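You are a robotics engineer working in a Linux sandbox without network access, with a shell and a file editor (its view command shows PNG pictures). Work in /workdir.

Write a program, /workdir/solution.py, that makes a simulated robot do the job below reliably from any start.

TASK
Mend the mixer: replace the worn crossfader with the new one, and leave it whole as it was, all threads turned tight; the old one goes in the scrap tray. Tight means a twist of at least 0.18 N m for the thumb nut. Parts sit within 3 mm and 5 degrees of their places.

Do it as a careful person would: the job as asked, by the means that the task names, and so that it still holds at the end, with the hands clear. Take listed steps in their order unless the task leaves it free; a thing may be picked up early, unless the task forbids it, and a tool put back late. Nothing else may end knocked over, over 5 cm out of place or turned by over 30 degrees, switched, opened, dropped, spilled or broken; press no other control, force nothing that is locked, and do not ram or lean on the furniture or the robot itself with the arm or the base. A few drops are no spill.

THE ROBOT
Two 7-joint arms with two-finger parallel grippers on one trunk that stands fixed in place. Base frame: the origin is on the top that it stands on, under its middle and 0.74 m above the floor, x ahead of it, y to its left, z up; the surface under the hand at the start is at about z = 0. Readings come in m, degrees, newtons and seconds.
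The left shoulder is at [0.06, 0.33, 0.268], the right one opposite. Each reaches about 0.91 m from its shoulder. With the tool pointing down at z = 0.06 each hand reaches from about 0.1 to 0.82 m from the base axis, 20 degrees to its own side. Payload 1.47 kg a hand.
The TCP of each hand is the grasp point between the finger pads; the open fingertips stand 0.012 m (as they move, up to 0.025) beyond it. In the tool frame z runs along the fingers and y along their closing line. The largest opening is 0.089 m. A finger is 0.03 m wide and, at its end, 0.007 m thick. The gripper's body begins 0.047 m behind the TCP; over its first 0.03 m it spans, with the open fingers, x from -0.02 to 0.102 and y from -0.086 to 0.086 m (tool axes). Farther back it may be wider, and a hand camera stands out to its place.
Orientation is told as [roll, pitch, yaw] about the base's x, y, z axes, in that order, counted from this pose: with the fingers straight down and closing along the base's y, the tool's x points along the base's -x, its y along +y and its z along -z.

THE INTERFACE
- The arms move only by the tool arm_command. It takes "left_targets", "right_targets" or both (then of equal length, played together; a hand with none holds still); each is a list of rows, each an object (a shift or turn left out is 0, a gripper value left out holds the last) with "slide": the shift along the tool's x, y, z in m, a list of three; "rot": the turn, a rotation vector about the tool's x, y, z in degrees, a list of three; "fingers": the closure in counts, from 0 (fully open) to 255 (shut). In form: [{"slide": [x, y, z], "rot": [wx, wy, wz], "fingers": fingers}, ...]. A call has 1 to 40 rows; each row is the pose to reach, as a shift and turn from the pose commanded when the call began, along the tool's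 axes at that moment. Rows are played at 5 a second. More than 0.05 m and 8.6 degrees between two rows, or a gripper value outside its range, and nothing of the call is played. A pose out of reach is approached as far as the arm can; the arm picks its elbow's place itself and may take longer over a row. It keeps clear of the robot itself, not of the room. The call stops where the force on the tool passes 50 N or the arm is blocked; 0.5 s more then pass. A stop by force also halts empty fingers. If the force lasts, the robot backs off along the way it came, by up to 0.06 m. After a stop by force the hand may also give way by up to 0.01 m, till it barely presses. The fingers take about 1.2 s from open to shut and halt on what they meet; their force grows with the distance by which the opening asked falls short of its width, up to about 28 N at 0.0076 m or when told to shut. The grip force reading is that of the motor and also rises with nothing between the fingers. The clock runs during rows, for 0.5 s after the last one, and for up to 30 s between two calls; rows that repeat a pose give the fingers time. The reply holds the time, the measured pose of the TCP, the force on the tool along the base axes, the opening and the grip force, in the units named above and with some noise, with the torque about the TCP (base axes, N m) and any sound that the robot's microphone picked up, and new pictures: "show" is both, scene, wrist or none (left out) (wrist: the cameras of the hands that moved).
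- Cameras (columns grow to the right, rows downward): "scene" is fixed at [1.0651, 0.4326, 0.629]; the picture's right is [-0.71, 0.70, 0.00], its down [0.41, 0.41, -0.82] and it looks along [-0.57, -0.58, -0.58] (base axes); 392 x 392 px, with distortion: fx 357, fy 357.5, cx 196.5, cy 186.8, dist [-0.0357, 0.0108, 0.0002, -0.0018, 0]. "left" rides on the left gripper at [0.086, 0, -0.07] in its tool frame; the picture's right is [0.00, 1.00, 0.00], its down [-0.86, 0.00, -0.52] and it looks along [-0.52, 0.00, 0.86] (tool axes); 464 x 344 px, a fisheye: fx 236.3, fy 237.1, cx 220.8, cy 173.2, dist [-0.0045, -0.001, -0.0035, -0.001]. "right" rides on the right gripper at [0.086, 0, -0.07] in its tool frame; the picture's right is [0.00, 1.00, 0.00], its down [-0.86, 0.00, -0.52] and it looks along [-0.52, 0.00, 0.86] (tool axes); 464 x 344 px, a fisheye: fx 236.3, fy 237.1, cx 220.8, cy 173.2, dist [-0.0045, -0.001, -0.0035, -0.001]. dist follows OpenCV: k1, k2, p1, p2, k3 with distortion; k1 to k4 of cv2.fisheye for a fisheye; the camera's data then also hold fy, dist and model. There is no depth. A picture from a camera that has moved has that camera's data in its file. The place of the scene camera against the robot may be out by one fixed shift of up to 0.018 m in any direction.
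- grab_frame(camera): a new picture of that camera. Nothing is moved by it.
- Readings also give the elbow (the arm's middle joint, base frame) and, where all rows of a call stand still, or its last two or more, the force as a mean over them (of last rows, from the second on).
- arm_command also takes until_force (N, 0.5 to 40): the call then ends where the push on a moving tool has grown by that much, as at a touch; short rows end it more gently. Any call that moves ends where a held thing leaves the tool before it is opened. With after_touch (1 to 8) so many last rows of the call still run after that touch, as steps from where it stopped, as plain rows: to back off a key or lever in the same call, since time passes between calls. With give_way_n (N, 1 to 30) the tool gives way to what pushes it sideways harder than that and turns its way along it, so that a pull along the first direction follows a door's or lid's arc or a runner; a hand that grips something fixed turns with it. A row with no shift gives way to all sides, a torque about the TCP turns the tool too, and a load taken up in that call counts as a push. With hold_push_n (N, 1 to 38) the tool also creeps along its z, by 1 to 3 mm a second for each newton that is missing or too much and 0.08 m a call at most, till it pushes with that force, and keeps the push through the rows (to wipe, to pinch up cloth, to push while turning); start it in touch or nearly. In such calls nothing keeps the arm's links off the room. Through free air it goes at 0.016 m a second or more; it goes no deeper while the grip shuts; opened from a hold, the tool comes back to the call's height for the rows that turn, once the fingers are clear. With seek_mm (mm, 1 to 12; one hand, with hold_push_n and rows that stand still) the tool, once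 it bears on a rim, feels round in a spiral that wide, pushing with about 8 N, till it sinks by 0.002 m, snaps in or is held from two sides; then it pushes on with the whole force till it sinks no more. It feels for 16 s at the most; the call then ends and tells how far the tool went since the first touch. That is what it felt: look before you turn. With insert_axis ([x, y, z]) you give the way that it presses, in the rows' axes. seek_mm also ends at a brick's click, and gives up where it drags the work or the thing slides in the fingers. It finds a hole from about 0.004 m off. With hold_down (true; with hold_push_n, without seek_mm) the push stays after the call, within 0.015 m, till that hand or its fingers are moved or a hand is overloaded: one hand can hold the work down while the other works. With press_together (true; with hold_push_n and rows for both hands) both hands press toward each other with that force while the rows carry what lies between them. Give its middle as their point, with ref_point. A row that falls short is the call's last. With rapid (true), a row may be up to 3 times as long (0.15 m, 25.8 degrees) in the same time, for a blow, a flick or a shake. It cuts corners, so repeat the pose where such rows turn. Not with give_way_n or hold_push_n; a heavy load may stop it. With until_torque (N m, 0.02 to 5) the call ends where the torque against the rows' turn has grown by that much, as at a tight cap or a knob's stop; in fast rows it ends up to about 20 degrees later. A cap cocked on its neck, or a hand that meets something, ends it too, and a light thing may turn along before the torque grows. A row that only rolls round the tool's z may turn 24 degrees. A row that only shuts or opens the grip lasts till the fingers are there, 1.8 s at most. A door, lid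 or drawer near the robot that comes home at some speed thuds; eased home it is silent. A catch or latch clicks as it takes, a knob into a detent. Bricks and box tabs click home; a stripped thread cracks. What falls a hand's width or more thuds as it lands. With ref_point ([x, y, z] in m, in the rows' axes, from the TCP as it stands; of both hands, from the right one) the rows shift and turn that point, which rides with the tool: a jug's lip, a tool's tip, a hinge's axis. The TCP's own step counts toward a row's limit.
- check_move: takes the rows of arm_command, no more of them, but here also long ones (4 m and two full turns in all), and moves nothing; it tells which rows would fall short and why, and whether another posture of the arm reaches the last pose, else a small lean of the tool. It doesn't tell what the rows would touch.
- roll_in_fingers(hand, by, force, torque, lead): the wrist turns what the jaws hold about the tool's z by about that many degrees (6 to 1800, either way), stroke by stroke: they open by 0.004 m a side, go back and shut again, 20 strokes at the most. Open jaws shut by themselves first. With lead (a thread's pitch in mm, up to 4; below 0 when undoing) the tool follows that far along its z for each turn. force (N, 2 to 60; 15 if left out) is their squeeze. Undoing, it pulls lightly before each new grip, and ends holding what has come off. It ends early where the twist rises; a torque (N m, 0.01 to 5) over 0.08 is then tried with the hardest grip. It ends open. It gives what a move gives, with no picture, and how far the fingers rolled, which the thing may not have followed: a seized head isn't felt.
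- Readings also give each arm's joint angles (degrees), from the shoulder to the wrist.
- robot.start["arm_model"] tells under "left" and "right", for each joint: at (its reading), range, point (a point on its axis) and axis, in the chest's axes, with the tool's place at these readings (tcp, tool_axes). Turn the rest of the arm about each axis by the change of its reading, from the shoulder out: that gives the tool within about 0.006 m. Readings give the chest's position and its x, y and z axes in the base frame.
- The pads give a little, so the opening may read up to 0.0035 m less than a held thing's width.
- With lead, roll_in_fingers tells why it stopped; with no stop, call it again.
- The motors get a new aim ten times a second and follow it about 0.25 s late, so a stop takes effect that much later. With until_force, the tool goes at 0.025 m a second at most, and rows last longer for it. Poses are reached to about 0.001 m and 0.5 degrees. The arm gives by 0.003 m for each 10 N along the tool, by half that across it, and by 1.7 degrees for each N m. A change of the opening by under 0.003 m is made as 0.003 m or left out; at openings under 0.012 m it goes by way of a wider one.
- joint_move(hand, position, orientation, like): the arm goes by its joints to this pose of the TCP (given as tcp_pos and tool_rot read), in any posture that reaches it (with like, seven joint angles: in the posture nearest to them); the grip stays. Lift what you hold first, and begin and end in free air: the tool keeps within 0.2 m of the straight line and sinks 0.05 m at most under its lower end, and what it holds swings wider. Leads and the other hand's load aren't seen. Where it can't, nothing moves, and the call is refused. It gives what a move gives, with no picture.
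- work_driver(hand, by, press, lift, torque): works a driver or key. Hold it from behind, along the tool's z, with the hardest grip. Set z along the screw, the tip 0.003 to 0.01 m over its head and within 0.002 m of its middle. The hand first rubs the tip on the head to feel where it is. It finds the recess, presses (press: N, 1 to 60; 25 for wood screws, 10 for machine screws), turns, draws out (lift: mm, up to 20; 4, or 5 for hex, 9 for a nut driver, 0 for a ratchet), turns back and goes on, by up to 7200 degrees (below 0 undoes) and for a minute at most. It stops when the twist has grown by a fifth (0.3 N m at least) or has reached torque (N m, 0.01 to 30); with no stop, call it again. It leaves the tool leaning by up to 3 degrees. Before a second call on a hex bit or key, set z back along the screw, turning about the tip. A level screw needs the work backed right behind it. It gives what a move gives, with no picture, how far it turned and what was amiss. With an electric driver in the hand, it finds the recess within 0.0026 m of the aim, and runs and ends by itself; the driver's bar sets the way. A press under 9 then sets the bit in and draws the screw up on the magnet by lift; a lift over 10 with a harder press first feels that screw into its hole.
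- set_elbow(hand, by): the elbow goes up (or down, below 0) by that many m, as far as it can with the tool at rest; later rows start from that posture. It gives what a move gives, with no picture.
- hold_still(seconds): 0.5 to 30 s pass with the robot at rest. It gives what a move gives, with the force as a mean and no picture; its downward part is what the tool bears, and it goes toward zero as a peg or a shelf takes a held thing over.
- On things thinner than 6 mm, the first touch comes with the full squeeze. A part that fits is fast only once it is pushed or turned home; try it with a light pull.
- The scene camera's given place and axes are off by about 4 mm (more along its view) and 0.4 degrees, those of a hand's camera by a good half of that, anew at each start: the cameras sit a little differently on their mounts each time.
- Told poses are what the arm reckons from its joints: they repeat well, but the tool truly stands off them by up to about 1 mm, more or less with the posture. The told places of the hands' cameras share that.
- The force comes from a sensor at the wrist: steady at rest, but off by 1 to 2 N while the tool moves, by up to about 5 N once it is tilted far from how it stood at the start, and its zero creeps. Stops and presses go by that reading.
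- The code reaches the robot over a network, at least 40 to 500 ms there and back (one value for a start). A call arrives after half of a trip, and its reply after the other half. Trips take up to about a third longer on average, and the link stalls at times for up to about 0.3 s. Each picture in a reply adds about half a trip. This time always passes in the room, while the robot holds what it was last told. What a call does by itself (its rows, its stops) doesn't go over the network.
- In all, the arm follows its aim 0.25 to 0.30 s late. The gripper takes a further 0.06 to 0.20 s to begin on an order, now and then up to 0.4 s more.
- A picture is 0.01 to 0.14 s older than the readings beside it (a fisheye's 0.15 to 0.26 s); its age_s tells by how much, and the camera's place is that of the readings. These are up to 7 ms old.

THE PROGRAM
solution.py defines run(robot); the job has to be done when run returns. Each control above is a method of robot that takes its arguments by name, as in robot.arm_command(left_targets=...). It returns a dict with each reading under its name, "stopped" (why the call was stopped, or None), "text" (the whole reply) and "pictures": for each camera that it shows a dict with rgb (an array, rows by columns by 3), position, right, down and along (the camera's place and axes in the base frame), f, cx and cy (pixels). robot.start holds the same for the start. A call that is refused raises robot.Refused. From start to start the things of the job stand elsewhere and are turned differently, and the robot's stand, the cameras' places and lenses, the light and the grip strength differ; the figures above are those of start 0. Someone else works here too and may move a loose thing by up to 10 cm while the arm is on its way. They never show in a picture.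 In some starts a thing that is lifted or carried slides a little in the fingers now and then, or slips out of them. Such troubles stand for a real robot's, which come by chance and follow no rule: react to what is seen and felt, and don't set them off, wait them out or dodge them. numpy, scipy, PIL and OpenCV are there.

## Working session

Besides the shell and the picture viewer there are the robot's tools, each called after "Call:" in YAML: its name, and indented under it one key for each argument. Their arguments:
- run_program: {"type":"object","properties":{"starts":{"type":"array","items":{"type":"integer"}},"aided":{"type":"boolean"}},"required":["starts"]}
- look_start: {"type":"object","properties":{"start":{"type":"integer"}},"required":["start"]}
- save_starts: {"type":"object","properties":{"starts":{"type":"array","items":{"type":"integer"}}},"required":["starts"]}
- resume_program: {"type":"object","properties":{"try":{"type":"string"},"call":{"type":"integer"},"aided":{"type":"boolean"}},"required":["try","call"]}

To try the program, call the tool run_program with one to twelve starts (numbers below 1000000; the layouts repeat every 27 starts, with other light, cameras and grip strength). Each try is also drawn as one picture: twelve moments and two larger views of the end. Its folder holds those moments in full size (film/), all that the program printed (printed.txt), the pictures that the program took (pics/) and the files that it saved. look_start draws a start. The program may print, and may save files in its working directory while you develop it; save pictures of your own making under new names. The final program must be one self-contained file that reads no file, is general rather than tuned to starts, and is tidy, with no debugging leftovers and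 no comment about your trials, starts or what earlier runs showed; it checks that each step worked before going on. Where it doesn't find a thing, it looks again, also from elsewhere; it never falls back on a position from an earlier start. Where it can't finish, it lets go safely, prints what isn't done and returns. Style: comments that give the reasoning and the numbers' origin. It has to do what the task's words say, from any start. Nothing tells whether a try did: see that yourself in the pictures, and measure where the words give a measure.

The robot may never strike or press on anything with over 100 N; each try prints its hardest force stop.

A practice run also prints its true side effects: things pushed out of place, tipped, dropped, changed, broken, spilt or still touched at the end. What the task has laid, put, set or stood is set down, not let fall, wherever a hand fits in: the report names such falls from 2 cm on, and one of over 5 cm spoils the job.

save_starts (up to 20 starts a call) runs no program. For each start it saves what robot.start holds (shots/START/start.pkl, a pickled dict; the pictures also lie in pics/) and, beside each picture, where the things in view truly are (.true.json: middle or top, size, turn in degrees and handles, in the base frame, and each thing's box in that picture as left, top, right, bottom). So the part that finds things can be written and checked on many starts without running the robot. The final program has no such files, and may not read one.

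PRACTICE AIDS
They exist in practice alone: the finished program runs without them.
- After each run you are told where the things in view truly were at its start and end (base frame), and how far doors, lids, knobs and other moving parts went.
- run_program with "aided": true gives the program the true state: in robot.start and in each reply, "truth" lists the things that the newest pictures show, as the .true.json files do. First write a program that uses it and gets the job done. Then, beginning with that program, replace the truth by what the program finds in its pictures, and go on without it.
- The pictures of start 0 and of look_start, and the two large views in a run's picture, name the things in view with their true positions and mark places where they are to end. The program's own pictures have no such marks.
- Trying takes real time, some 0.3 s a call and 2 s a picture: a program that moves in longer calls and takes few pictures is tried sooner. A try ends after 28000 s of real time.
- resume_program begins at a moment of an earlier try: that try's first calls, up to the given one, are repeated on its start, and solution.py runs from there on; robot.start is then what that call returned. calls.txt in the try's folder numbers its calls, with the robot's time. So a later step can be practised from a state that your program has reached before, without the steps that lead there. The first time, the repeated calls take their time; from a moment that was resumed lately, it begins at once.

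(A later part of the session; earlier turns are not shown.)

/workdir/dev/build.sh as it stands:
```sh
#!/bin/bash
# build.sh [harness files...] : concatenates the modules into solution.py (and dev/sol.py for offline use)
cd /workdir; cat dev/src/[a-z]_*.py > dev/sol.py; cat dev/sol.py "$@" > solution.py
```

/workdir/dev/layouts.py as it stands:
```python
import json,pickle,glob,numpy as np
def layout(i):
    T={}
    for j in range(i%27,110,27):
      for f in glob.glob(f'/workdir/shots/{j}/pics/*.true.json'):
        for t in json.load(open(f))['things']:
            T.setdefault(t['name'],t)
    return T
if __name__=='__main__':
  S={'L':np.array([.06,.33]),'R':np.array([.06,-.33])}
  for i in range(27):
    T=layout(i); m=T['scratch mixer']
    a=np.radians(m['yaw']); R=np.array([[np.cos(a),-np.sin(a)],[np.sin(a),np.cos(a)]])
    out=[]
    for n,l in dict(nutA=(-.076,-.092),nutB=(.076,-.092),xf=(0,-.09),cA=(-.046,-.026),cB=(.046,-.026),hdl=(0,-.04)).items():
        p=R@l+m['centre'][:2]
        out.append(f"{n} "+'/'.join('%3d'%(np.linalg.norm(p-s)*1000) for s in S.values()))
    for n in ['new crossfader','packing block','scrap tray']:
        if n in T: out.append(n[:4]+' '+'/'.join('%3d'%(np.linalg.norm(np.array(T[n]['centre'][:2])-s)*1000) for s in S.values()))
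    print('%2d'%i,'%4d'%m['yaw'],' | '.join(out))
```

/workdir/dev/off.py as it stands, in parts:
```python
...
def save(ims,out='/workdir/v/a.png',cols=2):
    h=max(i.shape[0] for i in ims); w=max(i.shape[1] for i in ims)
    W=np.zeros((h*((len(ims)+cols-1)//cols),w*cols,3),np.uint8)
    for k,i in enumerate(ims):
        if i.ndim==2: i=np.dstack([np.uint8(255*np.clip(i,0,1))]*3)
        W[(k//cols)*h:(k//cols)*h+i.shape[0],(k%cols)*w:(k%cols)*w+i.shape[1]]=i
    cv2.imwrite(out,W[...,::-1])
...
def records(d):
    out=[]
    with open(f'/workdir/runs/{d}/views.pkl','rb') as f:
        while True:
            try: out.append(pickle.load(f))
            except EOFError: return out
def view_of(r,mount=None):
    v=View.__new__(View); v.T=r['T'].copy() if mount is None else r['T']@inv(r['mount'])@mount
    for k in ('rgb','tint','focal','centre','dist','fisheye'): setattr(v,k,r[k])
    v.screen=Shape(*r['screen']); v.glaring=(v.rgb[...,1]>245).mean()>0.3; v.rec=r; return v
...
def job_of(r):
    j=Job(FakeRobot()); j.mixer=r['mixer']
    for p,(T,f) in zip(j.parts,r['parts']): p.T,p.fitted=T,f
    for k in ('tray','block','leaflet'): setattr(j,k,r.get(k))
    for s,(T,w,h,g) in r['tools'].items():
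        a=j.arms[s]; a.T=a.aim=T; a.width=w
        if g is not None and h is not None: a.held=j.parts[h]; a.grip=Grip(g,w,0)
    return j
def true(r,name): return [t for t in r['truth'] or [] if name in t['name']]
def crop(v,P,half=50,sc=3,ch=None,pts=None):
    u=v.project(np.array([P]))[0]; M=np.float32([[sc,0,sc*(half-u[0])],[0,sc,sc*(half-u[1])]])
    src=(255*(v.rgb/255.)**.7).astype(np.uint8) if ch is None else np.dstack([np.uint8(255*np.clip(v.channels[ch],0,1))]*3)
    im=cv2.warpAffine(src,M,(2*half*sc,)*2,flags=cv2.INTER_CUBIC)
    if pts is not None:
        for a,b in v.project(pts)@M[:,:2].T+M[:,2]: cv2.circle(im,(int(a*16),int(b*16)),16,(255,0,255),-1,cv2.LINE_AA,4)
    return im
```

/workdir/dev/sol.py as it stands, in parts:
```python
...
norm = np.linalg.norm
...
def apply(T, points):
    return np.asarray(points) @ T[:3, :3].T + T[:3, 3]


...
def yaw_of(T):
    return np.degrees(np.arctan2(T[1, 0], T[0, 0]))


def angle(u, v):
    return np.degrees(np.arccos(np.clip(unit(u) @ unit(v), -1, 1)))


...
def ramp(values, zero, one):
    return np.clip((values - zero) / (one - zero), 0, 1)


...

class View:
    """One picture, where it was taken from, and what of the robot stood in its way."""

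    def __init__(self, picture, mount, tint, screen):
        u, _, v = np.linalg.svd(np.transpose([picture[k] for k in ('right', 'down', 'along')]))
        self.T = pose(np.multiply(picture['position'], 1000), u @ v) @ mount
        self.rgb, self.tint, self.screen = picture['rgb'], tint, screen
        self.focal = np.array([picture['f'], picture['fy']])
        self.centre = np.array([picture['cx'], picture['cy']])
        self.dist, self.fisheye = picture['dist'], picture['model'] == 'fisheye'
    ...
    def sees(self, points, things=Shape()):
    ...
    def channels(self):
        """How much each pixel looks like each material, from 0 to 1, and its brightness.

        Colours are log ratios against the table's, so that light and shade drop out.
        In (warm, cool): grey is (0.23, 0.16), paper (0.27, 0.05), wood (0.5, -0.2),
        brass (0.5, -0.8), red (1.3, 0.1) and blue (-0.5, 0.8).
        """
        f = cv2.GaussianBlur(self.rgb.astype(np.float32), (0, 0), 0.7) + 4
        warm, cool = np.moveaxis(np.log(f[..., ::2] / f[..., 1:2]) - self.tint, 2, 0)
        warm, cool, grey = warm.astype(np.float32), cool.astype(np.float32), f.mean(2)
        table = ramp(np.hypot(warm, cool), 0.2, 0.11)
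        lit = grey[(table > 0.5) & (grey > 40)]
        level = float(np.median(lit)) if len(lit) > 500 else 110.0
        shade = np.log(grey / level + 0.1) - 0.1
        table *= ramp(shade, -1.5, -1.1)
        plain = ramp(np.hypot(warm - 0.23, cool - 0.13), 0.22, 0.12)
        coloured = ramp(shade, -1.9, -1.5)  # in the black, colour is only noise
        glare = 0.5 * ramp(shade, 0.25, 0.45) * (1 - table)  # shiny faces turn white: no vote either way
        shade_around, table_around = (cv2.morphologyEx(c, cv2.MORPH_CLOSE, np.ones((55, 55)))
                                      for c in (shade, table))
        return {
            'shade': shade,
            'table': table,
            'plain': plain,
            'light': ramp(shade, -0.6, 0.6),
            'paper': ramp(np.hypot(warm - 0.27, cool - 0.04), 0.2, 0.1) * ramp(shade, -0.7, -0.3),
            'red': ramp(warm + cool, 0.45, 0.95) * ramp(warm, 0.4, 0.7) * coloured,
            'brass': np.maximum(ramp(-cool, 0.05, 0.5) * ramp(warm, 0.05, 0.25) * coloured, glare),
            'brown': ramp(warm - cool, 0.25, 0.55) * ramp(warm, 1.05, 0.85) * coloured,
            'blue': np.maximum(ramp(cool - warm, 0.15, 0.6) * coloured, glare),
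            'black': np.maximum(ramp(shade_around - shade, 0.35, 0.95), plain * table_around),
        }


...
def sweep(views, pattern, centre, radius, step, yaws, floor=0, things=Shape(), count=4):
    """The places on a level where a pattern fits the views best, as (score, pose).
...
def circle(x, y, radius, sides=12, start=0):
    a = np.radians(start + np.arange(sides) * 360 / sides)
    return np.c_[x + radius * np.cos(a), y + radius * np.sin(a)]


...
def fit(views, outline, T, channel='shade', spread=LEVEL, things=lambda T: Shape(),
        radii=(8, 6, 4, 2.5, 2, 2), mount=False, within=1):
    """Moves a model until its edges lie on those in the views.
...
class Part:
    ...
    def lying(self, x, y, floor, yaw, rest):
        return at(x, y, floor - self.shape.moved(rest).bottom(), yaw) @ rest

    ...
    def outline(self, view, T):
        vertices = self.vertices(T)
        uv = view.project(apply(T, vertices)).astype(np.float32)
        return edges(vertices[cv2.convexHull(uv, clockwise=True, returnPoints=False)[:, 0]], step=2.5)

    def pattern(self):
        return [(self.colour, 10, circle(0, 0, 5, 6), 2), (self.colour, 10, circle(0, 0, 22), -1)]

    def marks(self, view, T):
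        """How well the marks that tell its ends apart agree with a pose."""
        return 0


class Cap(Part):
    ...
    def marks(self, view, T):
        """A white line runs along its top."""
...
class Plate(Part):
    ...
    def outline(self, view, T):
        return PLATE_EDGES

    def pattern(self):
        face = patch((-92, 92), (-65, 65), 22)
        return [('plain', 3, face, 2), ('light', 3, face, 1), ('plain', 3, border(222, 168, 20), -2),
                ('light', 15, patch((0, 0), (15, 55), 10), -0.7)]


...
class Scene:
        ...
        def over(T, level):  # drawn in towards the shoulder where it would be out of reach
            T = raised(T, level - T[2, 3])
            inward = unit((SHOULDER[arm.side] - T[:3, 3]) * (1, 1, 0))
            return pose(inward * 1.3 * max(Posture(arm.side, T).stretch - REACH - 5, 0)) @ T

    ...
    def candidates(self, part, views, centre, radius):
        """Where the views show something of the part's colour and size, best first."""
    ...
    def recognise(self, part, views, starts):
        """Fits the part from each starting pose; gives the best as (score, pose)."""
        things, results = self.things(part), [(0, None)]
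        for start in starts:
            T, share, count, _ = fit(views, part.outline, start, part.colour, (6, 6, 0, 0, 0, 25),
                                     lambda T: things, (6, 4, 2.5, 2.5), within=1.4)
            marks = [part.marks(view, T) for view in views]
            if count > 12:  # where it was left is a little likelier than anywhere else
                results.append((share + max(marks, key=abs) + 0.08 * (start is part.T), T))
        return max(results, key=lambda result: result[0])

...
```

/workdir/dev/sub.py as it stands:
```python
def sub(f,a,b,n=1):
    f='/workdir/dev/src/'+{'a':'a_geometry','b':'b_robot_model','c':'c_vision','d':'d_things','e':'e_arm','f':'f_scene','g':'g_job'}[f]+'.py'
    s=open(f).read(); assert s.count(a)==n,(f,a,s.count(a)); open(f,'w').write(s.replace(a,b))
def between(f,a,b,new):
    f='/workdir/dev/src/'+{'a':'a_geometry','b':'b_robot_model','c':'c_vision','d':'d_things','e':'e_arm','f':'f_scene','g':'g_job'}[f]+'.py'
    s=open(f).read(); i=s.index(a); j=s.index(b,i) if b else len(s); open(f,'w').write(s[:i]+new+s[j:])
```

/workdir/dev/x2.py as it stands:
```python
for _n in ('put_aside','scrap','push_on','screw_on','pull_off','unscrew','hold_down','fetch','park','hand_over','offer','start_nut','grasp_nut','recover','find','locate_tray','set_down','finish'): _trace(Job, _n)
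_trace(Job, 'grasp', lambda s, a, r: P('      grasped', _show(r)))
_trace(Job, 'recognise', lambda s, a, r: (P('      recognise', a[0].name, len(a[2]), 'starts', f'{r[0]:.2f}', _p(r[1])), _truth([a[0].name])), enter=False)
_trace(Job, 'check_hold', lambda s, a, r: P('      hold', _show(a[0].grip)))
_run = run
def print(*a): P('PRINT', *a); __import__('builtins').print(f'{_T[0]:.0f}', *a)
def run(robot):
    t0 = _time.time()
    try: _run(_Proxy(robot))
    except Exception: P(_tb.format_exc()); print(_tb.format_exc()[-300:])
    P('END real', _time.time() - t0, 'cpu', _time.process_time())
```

```bash
cd /workdir; cat v/t8.py v/t5.py; cat > v/t11.py <<'EOF'
import sys; sys.path.insert(0,'dev')
from off import *
R=records('020_start39'); ims=[]
for n in (25,26,28,29):
    r=R[n]; j=job_of(r); v=view_of(r); part=j.new; t=true(r,'new cross')[0]
    c=j.candidates(part,[v],part.T[:3,3],60)
    print(n,'true',np.multiply(t['centre'],1000),'part.T',part.T[:3,3].round(1),[ (T[:3,3].round(1).tolist(),round(yaw_of(T))) for T in c[:2]])
    for T in c[:1]:
        for rest in part.rests:
            for yaw in (0,180):
                st=part.lying(*T[:3,3],yaw_of(T)+yaw,rest)
                things=j.things(part)
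                F,share,count,_=fit([v],part.outline,st,part.colour,(6,6,0,0,0,25),lambda T:things,(6,4,2.5,2.5),within=1.4)
                print('   ',F[:3,3].round(1),round(yaw_of(F)),F[2,:3].round(1),'share %.2f n %d marks %.2f'%(share,count,part.marks(v,F)))
    ims+=[crop(v,part.T[:3,3],80,2,pts=np.array([c[0][:3,3]+14*Z])),crop(v,part.T[:3,3],80,2,ch='blue')]
save(ims,cols=4)
EOF
python3 v/t11.py
```

```text
import sys; sys.path.insert(0,'/workdir/dev')
from off import *
ims=[]
name=sys.argv[1]
for a in sys.argv[2:]:
    d,ks=a.split(':'); R=records(d)
    for k in ks.split(','):
        r=R[int(k)]; v=view_of(r); t=true(r,name)[0]; P=np.multiply(t['centre'],1000); j=job_of(r); part=[p for p in j.parts if p.name==t['name']][0]
        h=75 if part.half[0]>20 else 37
        ims+=[crop(v,P,h,150//h),crop(v,P,h,150//h,ch=part.colour)]
save(ims,cols=4)
import sys; sys.path.insert(0,'/workdir/dev')
from off import *
C=[]
for d in sys.argv[2:]:
  for k,r in enumerate(records(d)):
    v=view_of(r)
    if not v.fisheye or np.allclose(r['mount'],np.eye(4)): continue
    j=job_of(r)
    if any(a.held for a in j.arms.values()): continue
    for t in true(r,sys.argv[1]):
        P=np.multiply(t['centre'],1000); dd=v.T[:3,3]-P; part=[p for p in j.parts if p.name==t['name']][0]
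        if 'crossfader'==t['name'][-10:]:
            if t['tilt']>45: T=at(*P[:2],9 if P[2]<11 else P[2],t['yaw'])@turn(X,90)@pose(Z*-6)
            else: T=at(*P[:2],57,t['yaw'])
        else: T=at(*P[:2],part.half[2]+(75 if 'nut' in t['name'] else 78)*(P[2]>50),t['yaw']+90*(part.colour=='red'))
        if v.sees(P[None])[0] and norm(dd)<260 and angle(dd,Z)<38: C.append((v,T,part,angle(dd,Z),d,k))
import os; exec(os.environ.get('X',''))
ims=[];out=[]
for v,T,n,a,d,k in C:
    F,share,c,_=fit([v],n.outline,T,n.colour,(6,6,0,0,0,25),radii=(6,4,2.5,2.5),within=1.4)
    o=n.outline(v,F); uv,nn,good=find_steps(v,n.colour,apply(F,o[:,:3]),o[:,3:]@F[:3,:3].T,3); e=((uv-v.project(apply(F,o[:,:3])))*nn).sum(1)
    out.append((share,n.marks(v,F),*(F-T)[:2,3],wrap(yaw_of(F)-yaw_of(T)),np.median(e)))
    ims.append((share,crop(v,F[:3,3],28 if n.half[0]<20 else 70,5 if n.half[0]<20 else 2,pts=apply(F,o[:,:3]))))
out=np.array(out); print(sys.argv[1],len(C),'share marks dx dy dyaw bias: mean',out.mean(0).round(2),'std',out.std(0).round(2),'shares',np.sort(out[:,0])[:12].round(2))
save([i for _,i in sorted(ims,key=lambda x:x[0])[:10]],cols=5)
25 true [ 786. -143.    9.] part.T [ 777.8 -130.5    9. ] [([781.8, -132.5, 0.0], 32), ([809.8, -128.5, 0.0], 32)]
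    [ 780.9 -133.3    9. ] 42 [-0.  1.  0.] share 0.31 n 28 marks 0.09
    [ 780.9 -133.3    9. ] -138 [-0.  1.  0.] share 0.31 n 28 marks 0.02
    [ 781.9 -135.5   17.5] 31 [0. 0. 1.] share 0.64 n 58 marks 0.03
    [ 781.9 -135.5   17.5] -149 [0. 0. 1.] share 0.64 n 58 marks 0.03
    [ 780.9 -133.3    9. ] 42 [ 0. -1. -0.] share 0.31 n 28 marks 0.02
    [ 780.9 -133.3    9. ] -138 [-0. -1. -0.] share 0.31 n 28 marks 0.09
26 true [ 786. -143.    9.] part.T [ 777.8 -130.5    9. ] [([775.8, -136.5, 0.0], 32), ([803.8, -124.5, 0.0], 32)]
    [ 780.2 -133.1    9. ] 33 [0. 1. 0.] share 0.21 n 19 marks 0.19
    [ 780.2 -133.1    9. ] -147 [-0.  1.  0.] share 0.21 n 19 marks 0.20
    [ 777.9 -139.8   17.5] 32 [0. 0. 1.] share 0.41 n 37 marks 0.12
    [ 777.9 -139.8   17.5] -148 [0. 0. 1.] share 0.41 n 37 marks 0.12
    [ 780.2 -133.1    9. ] 33 [ 0. -1. -0.] share 0.21 n 19 marks 0.20
    [ 780.2 -133.1    9. ] -147 [ 0. -1. -0.] share 0.21 n 19 marks 0.19
28 true [ 792. -148.    9.] part.T [ 782.3 -135.5    9. ] [([788.3, -137.5, 0.0], 32), ([816.3, -133.5, 0.0], 32)]
    [ 785.4 -138.     9. ] 44 [-0.  1.  0.] share 0.32 n 29 marks 0.06
    [ 785.4 -138.     9. ] -136 [-0.  1.  0.] share 0.32 n 29 marks 0.03
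    [ 787.2 -140.9   17.5] 31 [0. 0. 1.] share 0.67 n 60 marks 0.03
    [ 787.2 -140.9   17.5] -149 [0. 0. 1.] share 0.67 n 60 marks 0.03
    [ 785.4 -138.     9. ] 44 [-0. -1. -0.] share 0.32 n 29 marks 0.03
    [ 785.4 -138.     9. ] -136 [-0. -1. -0.] share 0.32 n 29 marks 0.06
29 true [ 792. -148.    9.] part.T [ 782.3 -135.5    9. ] [([790.3, -143.5, 0.0], 24), ([762.3, -155.5, 0.0], 16)]
    [ 790.  -144.4    9. ] 30 [0. 1. 0.] share 0.83 n 75 marks 0.51
    [ 790.  -144.4    9. ] -150 [0. 1. 0.] share 0.83 n 75 marks 0.14
    [ 788.5 -143.1   17.5] 30 [0. 0. 1.] share 0.59 n 53 marks 0.06
    [ 788.5 -143.1   17.5] -150 [0. 0. 1.] share 0.59 n 53 marks 0.06
    [ 790.  -144.4    9. ] 30 [-0. -1. -0.] share 0.83 n 75 marks 0.14
    [ 790.  -144.4    9. ] -150 [-0. -1. -0.] share 0.83 n 75 marks 0.51
```

View /workdir/v/a.png

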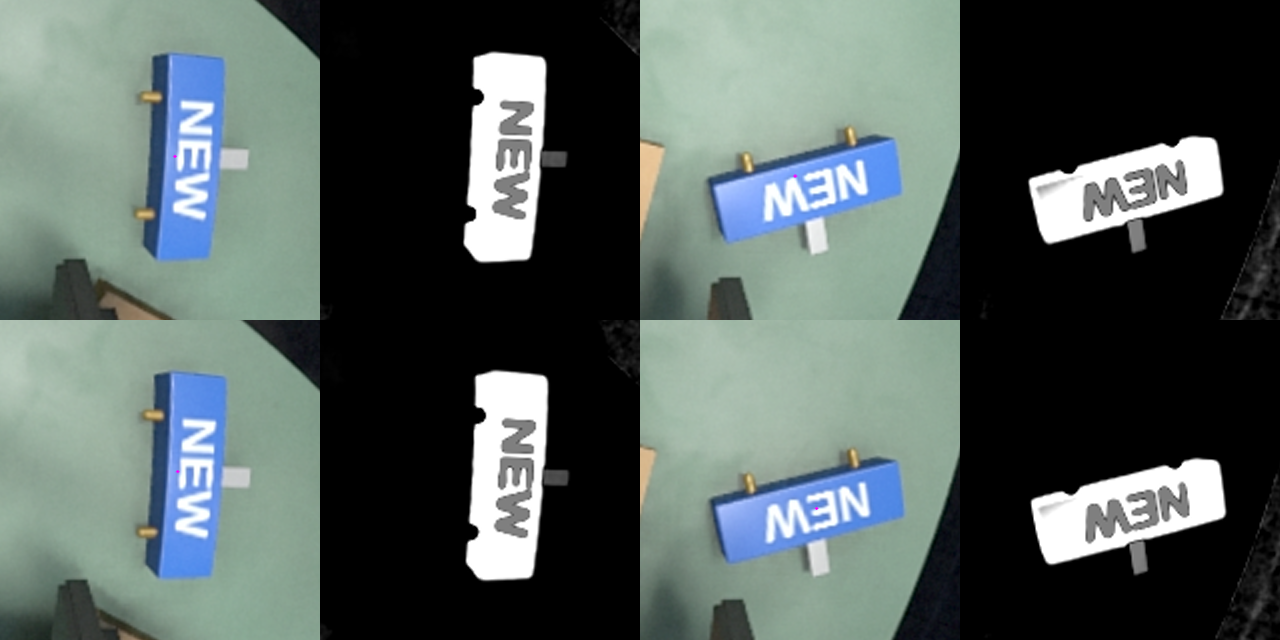

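```bash
cd /workdir; cat > v/t12.py <<'EOF'
"""single-view recognition from scratch, over all recorded close views of a loose part"""
import sys,os; sys.path.insert(0,'/workdir/dev')
from off import *
name=sys.argv[1]; res=[]; bad=[]
rng=np.random.default_rng(0)
for d in sorted(os.listdir('runs')):
    if d<'010' or not os.path.exists(f'runs/{d}/views.pkl'): continue
    for k,r in enumerate(records(d)):
        if not r['fisheye'] or np.allclose(r['mount'],np.eye(4)) or r.get('leaflet') is None: continue
        v=view_of(r); j=job_of(r)
        if any(a.held for a in j.arms.values()): continue
        for t in true(r,name):
            P=np.multiply(t['centre'],1000); dd=v.T[:3,3]-P; part=[p for p in j.parts if p.name==t['name']][0]
            if P[2]>45 or t['tilt']<45 or not (v.sees(P[None])[0] and norm(dd)<260 and angle(dd,Z)<42): continue
            place=P+np.r_[rng.normal(0,8,2),0]
            starts=[part.lying(*T[:3,3],yaw_of(T)+yaw,rest) for T in j.candidates(part,[v],place,60)[:2] for rest in part.rests for yaw in (0,180)]
            s,T=j.recognise(part,[v],starts)
            e=99 if T is None else norm(apply(T,Z*6)-P)
            res.append((s,e))
            if e>3 or s<.95: bad.append(crop(v,P,70,2)); print(d,k,'score %.2f err %.1f'%(s,e))
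res=np.array(res); print(len(res),'median',np.median(res,0).round(2),'bad',(res[:,1]>3).sum())
if bad: save(bad[:15],cols=5)
EOF
OMP_NUM_THREADS=1 python3 v/t12.py "new cross"; cat v/mock.txt | cut -c1-200
```

```text
016_start29 27 score 0.51 err 19.5
016_start30 27 score 0.00 err 99.0
016_start30 34 score 0.85 err 6.9
016_start30 35 score 0.74 err 7.7
016_start30 37 score 0.74 err 7.0
016_start30 44 score 0.76 err 6.7
016_start30 50 score 0.72 err 15.6
016_start30 53 score 0.82 err 6.2
016_start30 55 score 0.77 err 6.5
016_start30 59 score 0.69 err 6.8
016_start30 64 score 0.80 err 6.8
016_start30 68 score 0.81 err 5.3
016_start31 27 score 0.52 err 15.8
016_start31 29 score 0.76 err 16.7
016_start32 26 score 0.47 err 6.0
016_start32 27 score 0.49 err 16.2
016_start37 27 score 0.61 err 15.2
016_start39 24 score 0.86 err 6.4
016_start39 30 score 0.87 err 6.2
016_start39 41 score 0.75 err 6.7
016_start39 57 score 0.82 err 16.6
016_start50 25 score 0.70 err 2.1
016_start51 23 score 0.65 err 16.4
016_start51 24 score 0.58 err 15.0
020_start37 24 score 0.65 err 17.0
020_start37 26 score 0.67 err 17.1
020_start39 25 score 0.67 err 16.8
020_start39 27 score 0.71 err 16.4
020_start39 28 score 0.74 err 16.9
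020_start45 24 score 0.68 err 2.3
020_start47 23 score 0.82 err 1.9
020_start47 24 score 0.67 err 16.3
020_start51 24 score 0.52 err 2.5
020_start52 29 score 0.49 err 4.4
020_start60 25 score 0.49 err 27.9
020_start60 27 score 0.44 err 32.7
020_start63 25 score 0.61 err 14.6
020_start67 24 score 0.47 err 23.1
020_start67 27 score 0.70 err 14.6
020_start67 28 score 0.60 err 17.4
99 median [1.08 2.01] bad 36
1 ok 762s cpu 26 | h20(0,25) L|h35(0,55) L|L|<270> L|<270> L|L|h20(0,25) L|Re L @389,-279,90|L|<270> L|<270> L|L|L|L
0 ok 814s cpu 34 | h20(0,25) L|h35(0,55) L|h35(0,55) L|<270> L|<270> L|L|h20(0,25) L Re @460,-210,89|Re L @460,-210,90|L|<270> L|<270> L|R|L|L
3 ok 847s cpu 32 | h20(-28,25) L|h35(-28,55) R|h35(85,55) L|<270> R|<270> L|L|h20(-28,25) L|R32x Re L @389,-279,89|L|<270> R|<270> L|L|R|L
2 ok 755s cpu 26 | h65(-40,-120) L|h35(-28,55) L|L|<270> L|<270> L|L|h20(-85,25) L|Re L @459,-140,89|L|<270> L|<270> L|L|L|L
4 ok 1033s cpu 36 | h20(-28,25) L8|h35(0,55) L8|L|<80> L24|<270> L|L|h20(-28,25) L8 Re @460,-279,89|Re L8 @460,-279,89|L|<80> L24|<270> L|L|L-8|L-8
5 ok 798s cpu 47 | h20(28,25) L|h35(28,25) L|h35(85,55) L|<270> L|<270> L|L|h20(28,25) L|R8x R8e L @670,-70,90|L|<270> L|<270> L|L|L|L
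6 ok 786s cpu 40 | h20(-28,25) L|h35(-28,55) L|L|<270> R|<270> L|L|h20(-28,25) L|R16e L @459,279,90|L|<270> R|<270> L|L|L|L
7 ok 1009s cpu 43 | h20(0,25) L|h35(-85,55) L|h35(0,55) L|<110> L24|<270> L|L|h20(0,25) L Re @460,-210,89|R8e L @459,-280,90|L|<110> L24|<270> L|L|L|L
```

```bash
cd /workdir; cat > v/e1.py <<'EOF'
import sys; sys.path.insert(0,'dev')
from sub import *
sub('c',"""        shade_around, table_around = (cv2.morphologyEx(c, cv2.MORPH_CLOSE, np.ones((55, 55)))
                                      for c in (shade, table))
""","""        shade_around, table_around = closed(shade, 55), closed(table, 55)
""")
sub('c',"""            'brown': ramp(warm - cool, 0.25, 0.55) * ramp(warm, 1.05, 0.85) * coloured,
            'blue': np.maximum(ramp(cool - warm, 0.15, 0.6) * coloured, glare),
""","""            'brown': ramp(warm - cool, 0.25, 0.55) * ramp(warm, 1.05, 0.85) * coloured,
            'blue': np.maximum(closed(ramp(cool - warm, 0.15, 0.6) * coloured, 11), glare),  # over the letters
""")
sub('c',"""class View:
""","""def closed(image, size):
    \"\"\"The image with its dark spots filled, up to that size.\"\"\"
    return cv2.morphologyEx(image, cv2.MORPH_CLOSE, np.ones((size, size)))


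class View:
""")
sub('f',"lambda T: things, (6, 4, 2.5, 2.5), within=1.4)","lambda T: things, (9, 6, 4, 2.5, 2.5), within=1.4)")
EOF
python3 v/e1.py; dev/build.sh dev/harness.py dev/x2.py; OMP_NUM_THREADS=1 python3 v/t12.py "new cross"
```

```text
016_start30 27 score 0.00 err 99.0
016_start32 27 score 0.38 err 15.2
020_start47 24 score 1.41 err 3.0
99 median [1.26 1.22] bad 3
```

View /workdir/v/a.png

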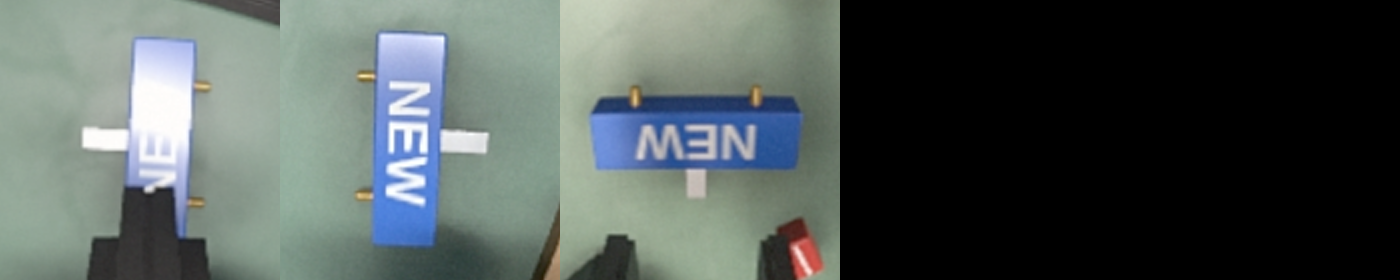

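```bash
cd /workdir; cat > v/t13.py <<'EOF'
"""single-view recognition from scratch for caps, nuts, plate, worn fader"""
import sys,os; sys.path.insert(0,'/workdir/dev')
from off import *
import sol
exec(os.environ.get('X',''))
rng=np.random.default_rng(0); res={}; bad=[]
for d in sorted(os.listdir('runs')):
    if d<'017' or not os.path.exists(f'runs/{d}/views.pkl'): continue
    for k,r in enumerate(records(d)):
        if not r['fisheye'] or np.allclose(r['mount'],np.eye(4)) or r.get('leaflet') is None: continue
        v=view_of(r); j=job_of(r)
        if any(a.held for a in j.arms.values()): continue
        for t in r['truth'] or []:
            ps=[p for p in j.parts if p.name==t['name'] and p is not j.new and p.T is not None and any(a in p.name for a in sys.argv[1:])]
            if not ps or 'centre' not in t: continue
            P=np.multiply(t['centre'],1000); dd=v.T[:3,3]-P; part=min(ps,key=lambda p:norm(p.T[:3,3]-P))
            if part.fitted or P[2]>40 or not (v.sees(P[None],j.things(part))[0] and norm(dd)<part.distance+50 and 17<angle(dd,Z)<42): continue
            place=P+np.r_[rng.normal(0,8,2),0]
            yaws = (0, 180) if part.half[0] > 20 else (0, 45, 90, 135)
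            starts=[part.lying(*T[:3,3],yaw_of(T)+yaw,rest) for T in j.candidates(part,[v],place,60)[:2] for rest in part.rests for yaw in yaws]
            s,T=j.recognise(part,[v],starts)
            e=99 if T is None else norm((apply(T,Z*6*(part is j.worn))-P)[:2])
            up=0 if T is None else T[2,:3]@part.T[2,:3]
            res.setdefault(part.name,[]).append((s,e,up))
            if e>3 or s<part.sure or up<.9:
                if e>3 or up<.9: bad.append(crop(v,P,35 if part.half[0]<20 else 140,4 if part.half[0]<20 else 1))
                print(d,k,part.name,'score %.2f err %.1f up %.1f'%(s,e,up),'settled' if norm(part.T[:2,3]-P[:2])<4 else 'moved',t['tilt'])
for n,a in res.items(): a=np.array(a); print(n,len(a),'median',np.median(a,0).round(2),'bad',((a[:,1]>3)|(a[:,2]<.9)).sum())
if bad: save(bad[:20],cols=5)
EOF
OMP_NUM_THREADS=1 python3 v/t13.py cap nut plate worn
```

```text
020_start37 39 crossfader cap score 0.80 err 1.6 up 1.0 settled 0
020_start45 25 worn crossfader score 0.83 err 5.3 up -0.3 moved 90
020_start45 32 channel fader cap score 0.65 err 0.7 up -0.0 settled 0
020_start45 34 crossfader cap score 0.83 err 1.0 up 1.0 settled 0
020_start47 29 crossfader cap score 0.90 err 2.2 up 1.0 settled 0
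020_start47 33 channel fader cap score 0.39 err 7.8 up 0.0 settled 0
020_start52 32 fader plate score 0.84 err 3.1 up 1.0 settled 0
020_start60 37 channel fader cap score 0.71 err 2.7 up 1.0 settled 0
020_start62 19 thumb nut score 0.96 err 6.3 up 0.0 moved 90
020_start62 19 crossfader cap score 0.39 err 5.0 up 0.0 settled 0
020_start63 28 fader plate score 0.63 err 1.2 up 1.0 settled 0
020_start63 30 thumb nut score 0.81 err 2.8 up -1.0 settled 0
020_start67 34 worn crossfader score 0.59 err 11.5 up 1.0 settled 0
020_start67 38 channel fader cap score 0.63 err 6.5 up 0.0 settled 0
020_start67 40 channel fader cap score 0.80 err 67.6 up 0.0 settled 0
fader plate 9 median [0.75 1.19 1.  ] bad 1
thumb nut 22 median [1.08 1.04 1.  ] bad 2
channel fader cap 30 median [1.2  1.09 1.  ] bad 4
crossfader cap 16 median [1.12 1.49 1.  ] bad 1
worn crossfader 2 median [0.71 8.39 0.37] bad 2
```

View /workdir/v/a.png

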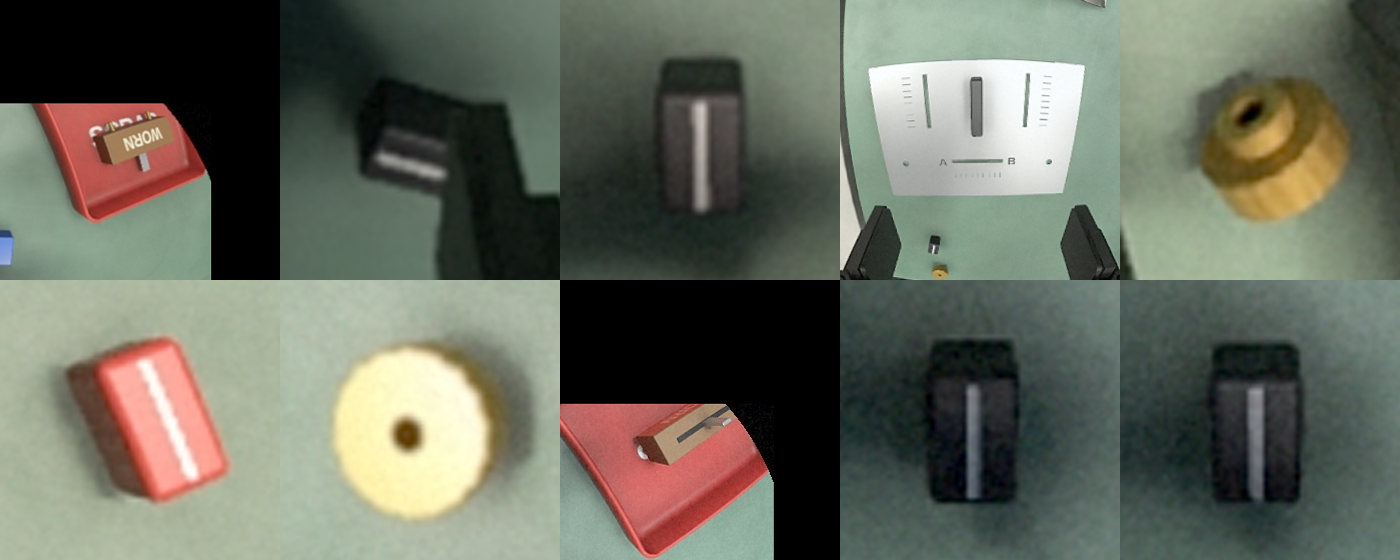

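```bash
cd /workdir; cat > v/e1.py <<'EOF'
import sys; sys.path.insert(0,'dev')
from sub import *
sub('c',"""            'red': ramp(warm + cool, 0.45, 0.95) * ramp(warm, 0.4, 0.7) * coloured,
""","""            'red': closed(ramp(warm + cool, 0.45, 0.95) * ramp(warm, 0.4, 0.7) * coloured, 9),
""")
sub('c',"""            'brown': ramp(warm - cool, 0.25, 0.55) * ramp(warm, 1.05, 0.85) * coloured,
""","""            'brown': closed(ramp(warm - cool, 0.25, 0.55) * ramp(warm, 1.05, 0.85) * coloured, 9),
""")
sub('c',"coloured, 11), glare),  # over the letters","coloured, 11), glare),")
sub('c',"""        brass (0.5, -0.8), red (1.3, 0.1) and blue (-0.5, 0.8).
""","""        brass (0.5, -0.8), red (1.3, 0.1) and blue (-0.5, 0.8). White lettering is closed over.
""")
sub('d',"""        return [(self.colour, 10, circle(0, 0, 5, 6), 2), (self.colour, 10, circle(0, 0, 22), -1)]
""","""        return [(self.colour, 9, circle(0, 0, radius), weight)
                for radius, weight in ((4, 2), (9, 1), (13, 0.4), (23, -1.5))]
""")
EOF
python3 v/e1.py; dev/build.sh dev/harness.py dev/x2.py; OMP_NUM_THREADS=1 python3 v/t13.py cap nut;  cat v/mock.txt | cut -c1-200 | tail -18
```

```text
020_start37 39 crossfader cap score 0.85 err 1.5 up 1.0 settled 0
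020_start45 32 thumb nut score 0.84 err 0.5 up 1.0 settled 0
020_start47 29 crossfader cap score 0.87 err 2.1 up 1.0 settled 0
020_start47 33 channel fader cap score 0.34 err 1.2 up -0.0 settled 0
020_start62 19 thumb nut score 0.91 err 6.4 up 0.0 moved 90
020_start62 19 crossfader cap score 0.71 err 1.1 up 1.0 settled 0
020_start63 30 thumb nut score 0.00 err 99.0 up 0.0 settled 0
020_start67 38 channel fader cap score 0.77 err 1.0 up 1.0 settled 0
thumb nut 22 median [1.05 1.03 1.  ] bad 2
channel fader cap 30 median [1.19 1.03 1.  ] bad 1
crossfader cap 16 median [1.1  1.39 1.  ] bad 0
8 ok 754s cpu 36 | h20(-28,25) L|h35(0,55) L|L|<270> L|<270> L|L|h20(-28,25) L|R16e L @460,-280,89|L|<270> L|<270> L|L|L|L
9 ok 982s cpu 35 | h20(-28,25) L8|h35(-85,55) L|h20(0,55) L|<120> L16|<270> L|L|h20(-28,25) L8|R8e L8 @529,279,90|L|<120> L16|<270> L|L|L|L-8
10 ok 988s cpu 51 | h20(28,25) R|R|h35(28,55) R|<270> R|<120> R24|R|h20(28,25) R|R8e Le R @460,280,180|R|<270> R|<120> R24|R|R|R
11 ok 775s cpu 45 | h20(-85,25) L|h35(-85,55) L|h35(0,55) L|<270> L|<270> L|L|h20(-85,25) L|R8e L @460,-279,90|L|<270> L|<270> L|L|L|L
12 ok 812s cpu 40 | h20(-28,25) L|h35(-28,55) L|L|<270> R|<270> L|L|h20(-28,25) L|R16x R8e L @530,279,90|L|<270> R|<270> L|L|L|L
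13 ok 784s cpu 40 | h35(-28,25) L|h65(-85,-55) L|h35(0,55) L|<270> L|<270> L|L|h20(-85,25) L|R8e L @669,-140,90|L|<270> L|<270> L|L|L|L
14 ok 753s cpu 40 | h20(-28,25) L|h35(0,55) L|L|<270> L|<270> L|L|h20(28,25) L|R8e L @670,0,90|L|<270> L|<270> L|L|L|L
15 ok 823s cpu 38 | h20(-28,25) L|h35(-28,55) L|L|<270> R|<270> L|L|h20(-28,25) L|R16x Re L @390,-279,90|L|<270> R|<270> L|L|L|L
16 ok 756s cpu 22 | h65(-40,-120) L|L|L|<270> L|<270> L|L|h50(28,25) L|Re L @460,-210,90|L|<270> L|<270> L|L|R|L
18 ok 767s cpu 31 | h20(-28,25) L|h35(-28,55) L|L|<270> L|<270> L|L|h20(-28,25) L|Le R24 @460,279,239|L|<270> L|<270> L|L|L|L
19 ok 1070s cpu 35 | h20(0,25) L|h50(-28,25) R|h35(0,55) L|<120> R24|<270> L|R|h20(0,25) L Re @390,-279,89|Re L @390,-279,89|R|<120> R24|<270> L|L|R|L
20 ok 908s cpu 38 | h65(-40,-120) L|L|L|<270> L|<140> L16|L|h50(0,25) L|Le R16 @249,70,319|L|<270> L|<140> L16|L|L|L
21 ok 821s cpu 36 | h20(-28,25) L|h50(-28,25) L|L|<270> R|<270> L|L|h20(-85,25) L|R8x Re L @389,-279,90|L|<270> R|<270> L|L|L|L
23 ok 763s cpu 29 | h20(28,25) L|h35(0,55) L|L|<270> L|<270> L|L|h20(28,25) L|R16e L @459,-210,90|L|<270> L|<270> L|L|L|L
22 ok 802s cpu 56 | h20(-28,25) L|h35(-28,55) L|L|<270> R|<270> L|L|h20(-28,25) L|R16x Re L @460,-210,89|L|<270> R|<270> L|L|L|L
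25 FAIL Trouble no free way for the left hand 100s cpu 21 | h65(40,-120) L |
24 ok 937s cpu 24 | h65(-40,-120) L|L|L|<270> L|<130> L24|L|h35(-85,25) L|Rx R8e L @460,280,89|L|<270> L|<130> L24|L|L|L
26 ok 742s cpu 24 | h65(-40,-120) L|L|L|<270> L|<270> L|L|h50(28,25) L|R16e L @459,-280,90|L|<270> L|<270> L|L|L|L
```

```bash
cd /workdir; cat > v/t11.py <<'EOF'
import sys; sys.path.insert(0,'dev')
from off import *
ims=[]
for d,n,name in (('020_start62',19,'thumb nut'),('020_start62',20,'thumb nut'),('020_start63',30,'thumb nut'),('020_start47',33,'channel fader cap')):
    R=records(d)
    if n>=len(R): continue
    r=R[n]; j=job_of(r); v=view_of(r)
    t=min(true(r,name),key=lambda t:norm(np.multiply(t['centre'],1000)-v.T[:3,3]-150*v.T[:3,2])); P=np.multiply(t['centre'],1000)
    part=min([p for p in j.parts if p.name==name],key=lambda p:norm(p.T[:3,3]-P))
    c=j.candidates(part,[v],P,60)
    print(n,'true',t,'part.T',part.T[:3,3].round(1),[ (T[:3,3].round(1).tolist(),round(yaw_of(T))) for T in c[:2]])
    print([ (round(float(s),2),T[:2,3].round()) for s,T in sweep([v],part.pattern(),P,60,2,[0],0)])
    best=(0,part.T)
    for T in c[:1]:
        for rest in part.rests:
            for yaw in (0,45,90,135):
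                st=part.lying(*T[:3,3],yaw_of(T)+yaw,rest)
                things=j.things(part)
                F,share,count,_=fit([v],part.outline,st,part.colour,(6,6,0,0,0,25),lambda T:things,(9,6,4,2.5,2.5),within=1.4)
                if share+part.marks(v,F)>best[0]: best=share+part.marks(v,F),F
                if share>.45: print('   ',F[:3,3].round(1),round(yaw_of(F)),F[2,:3].round(1),'share %.2f n %d marks %.2f'%(share,count,part.marks(v,F)))
    F=best[1]; o=apply(F,part.outline(v,F)[:,:3])
    ims+=[crop(v,P,40,4,pts=o),crop(v,P,40,4,ch=part.colour)]
save(ims,cols=4)
EOF
python3 v/t11.py; OMP_NUM_THREADS=1 python3 dev/mock.py 25 2>&1 | tail -20
```

```text
19 true {'name': 'thumb nut', 'centre': [0.62, 0.304, 0.013], 'size': [0.026, 0.026, 0.015], 'yaw': -43.0, 'tilt': 90, 'foot_top_z': [-0.004, 0.03]} part.T [640.8 371.5   7.5] [([614.0, 300.0, 0.0], 0), ([614.0, 286.0, 0.0], 0)]
[(0.98, array([616., 298.])), (0.24, array([602., 294.])), (0.22, array([616., 284.])), (0.2, array([590., 332.]))]
    [617.  298.9   7.5] 2 [0. 0. 1.] share 0.62 n 15 marks -0.08
    [617.  298.9   7.5] 47 [0. 0. 1.] share 0.62 n 15 marks -0.06
    [617.  298.9   7.5] 92 [0. 0. 1.] share 0.62 n 15 marks -0.08
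    [617.  298.9   7.5] 137 [0. 0. 1.] share 0.62 n 15 marks -0.06
    [618.7 302.3  12.4] -16 [0. 1. 0.] share 0.67 n 24 marks 0.10
    [615.6 303.   12.4] 55 [0. 1. 0.] share 0.47 n 17 marks 0.10
    [616.1 299.7  12.4] 106 [0. 1. 0.] share 0.58 n 21 marks 0.10
    [616.8 298.5  12.4] 138 [0. 1. 0.] share 0.81 n 29 marks 0.10
    [613.3 295.5   7.5] 13 [ 0.  0. -1.] share 0.46 n 11 marks -0.08
    [613.3 295.5   7.5] 58 [ 0.  0. -1.] share 0.46 n 11 marks -0.07
    [613.3 295.5   7.5] 103 [ 0.  0. -1.] share 0.46 n 11 marks -0.08
    [613.3 295.5   7.5] 148 [ 0.  0. -1.] share 0.46 n 11 marks -0.07
    [617.9 298.1  12.4] -18 [-0. -1. -0.] share 0.69 n 25 marks 0.10
    [620.8 300.   12.4] 95 [-0. -1. -0.] share 0.61 n 22 marks 0.10
    [620.7 299.9  12.4] 99 [ 0. -1. -0.] share 0.61 n 22 marks 0.10
    [619.7 301.8  12.4] 138 [ 0. -1. -0.] share 0.89 n 32 marks 0.10
30 true {'name': 'thumb nut', 'centre': [0.49, -0.038, 0.008], 'size': [0.026, 0.026, 0.015], 'yaw': -158.0, 'tilt': 0, 'foot_top_z': [0.0, 0.015]} part.T [488.6 -39.    7.5] []
[(0.33, array([488., -36.])), (0.21, array([458.,   6.])), (0.15, array([464.,  20.])), (0.15, array([456.,  -8.]))]
33 true {'name': 'channel fader cap', 'centre': [0.69, 0.39, 0.009], 'size': [0.022, 0.014, 0.017], 'yaw': 38.0, 'tilt': 0, 'foot_top_z': [0.0, 0.017]} part.T [690.5 390.2   8.5] [([686.0, 384.0, 0.0], 0), ([672.0, 390.0, 0.0], 0)]
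[(0.9, array([686., 384.])), (0.59, array([672., 390.])), (0.38, array([630., 410.])), (0.36, array([650., 412.]))]
Traceback (most recent call last):
  File "/workdir/dev/sol.py", line 1591, in pull_off
    self.hold_down(helper, brace)
    ~~~~~~~~~~~~~~^^^^^^^^^^^^^^^
  File "/workdir/dev/mock.py", line 58, in hold
    h0(helper,T)
    ~~^^^^^^^^^^
  File "/workdir/dev/sol.py", line 1571, in hold_down
    self.travel(helper, raised(T, 30), SHUT)
    ~~~~~~~~~~~^^^^^^^^^^^^^^^^^^^^^^^^^^^^^
  File "/workdir/dev/sol.py", line 1005, in travel
    raise Trouble(f'no free way for the {arm.side} hand')
sol.Trouble: no free way for the left hand
25 FAIL Trouble no free way for the left hand 100s cpu 13 | h65(40,-120) L |
```

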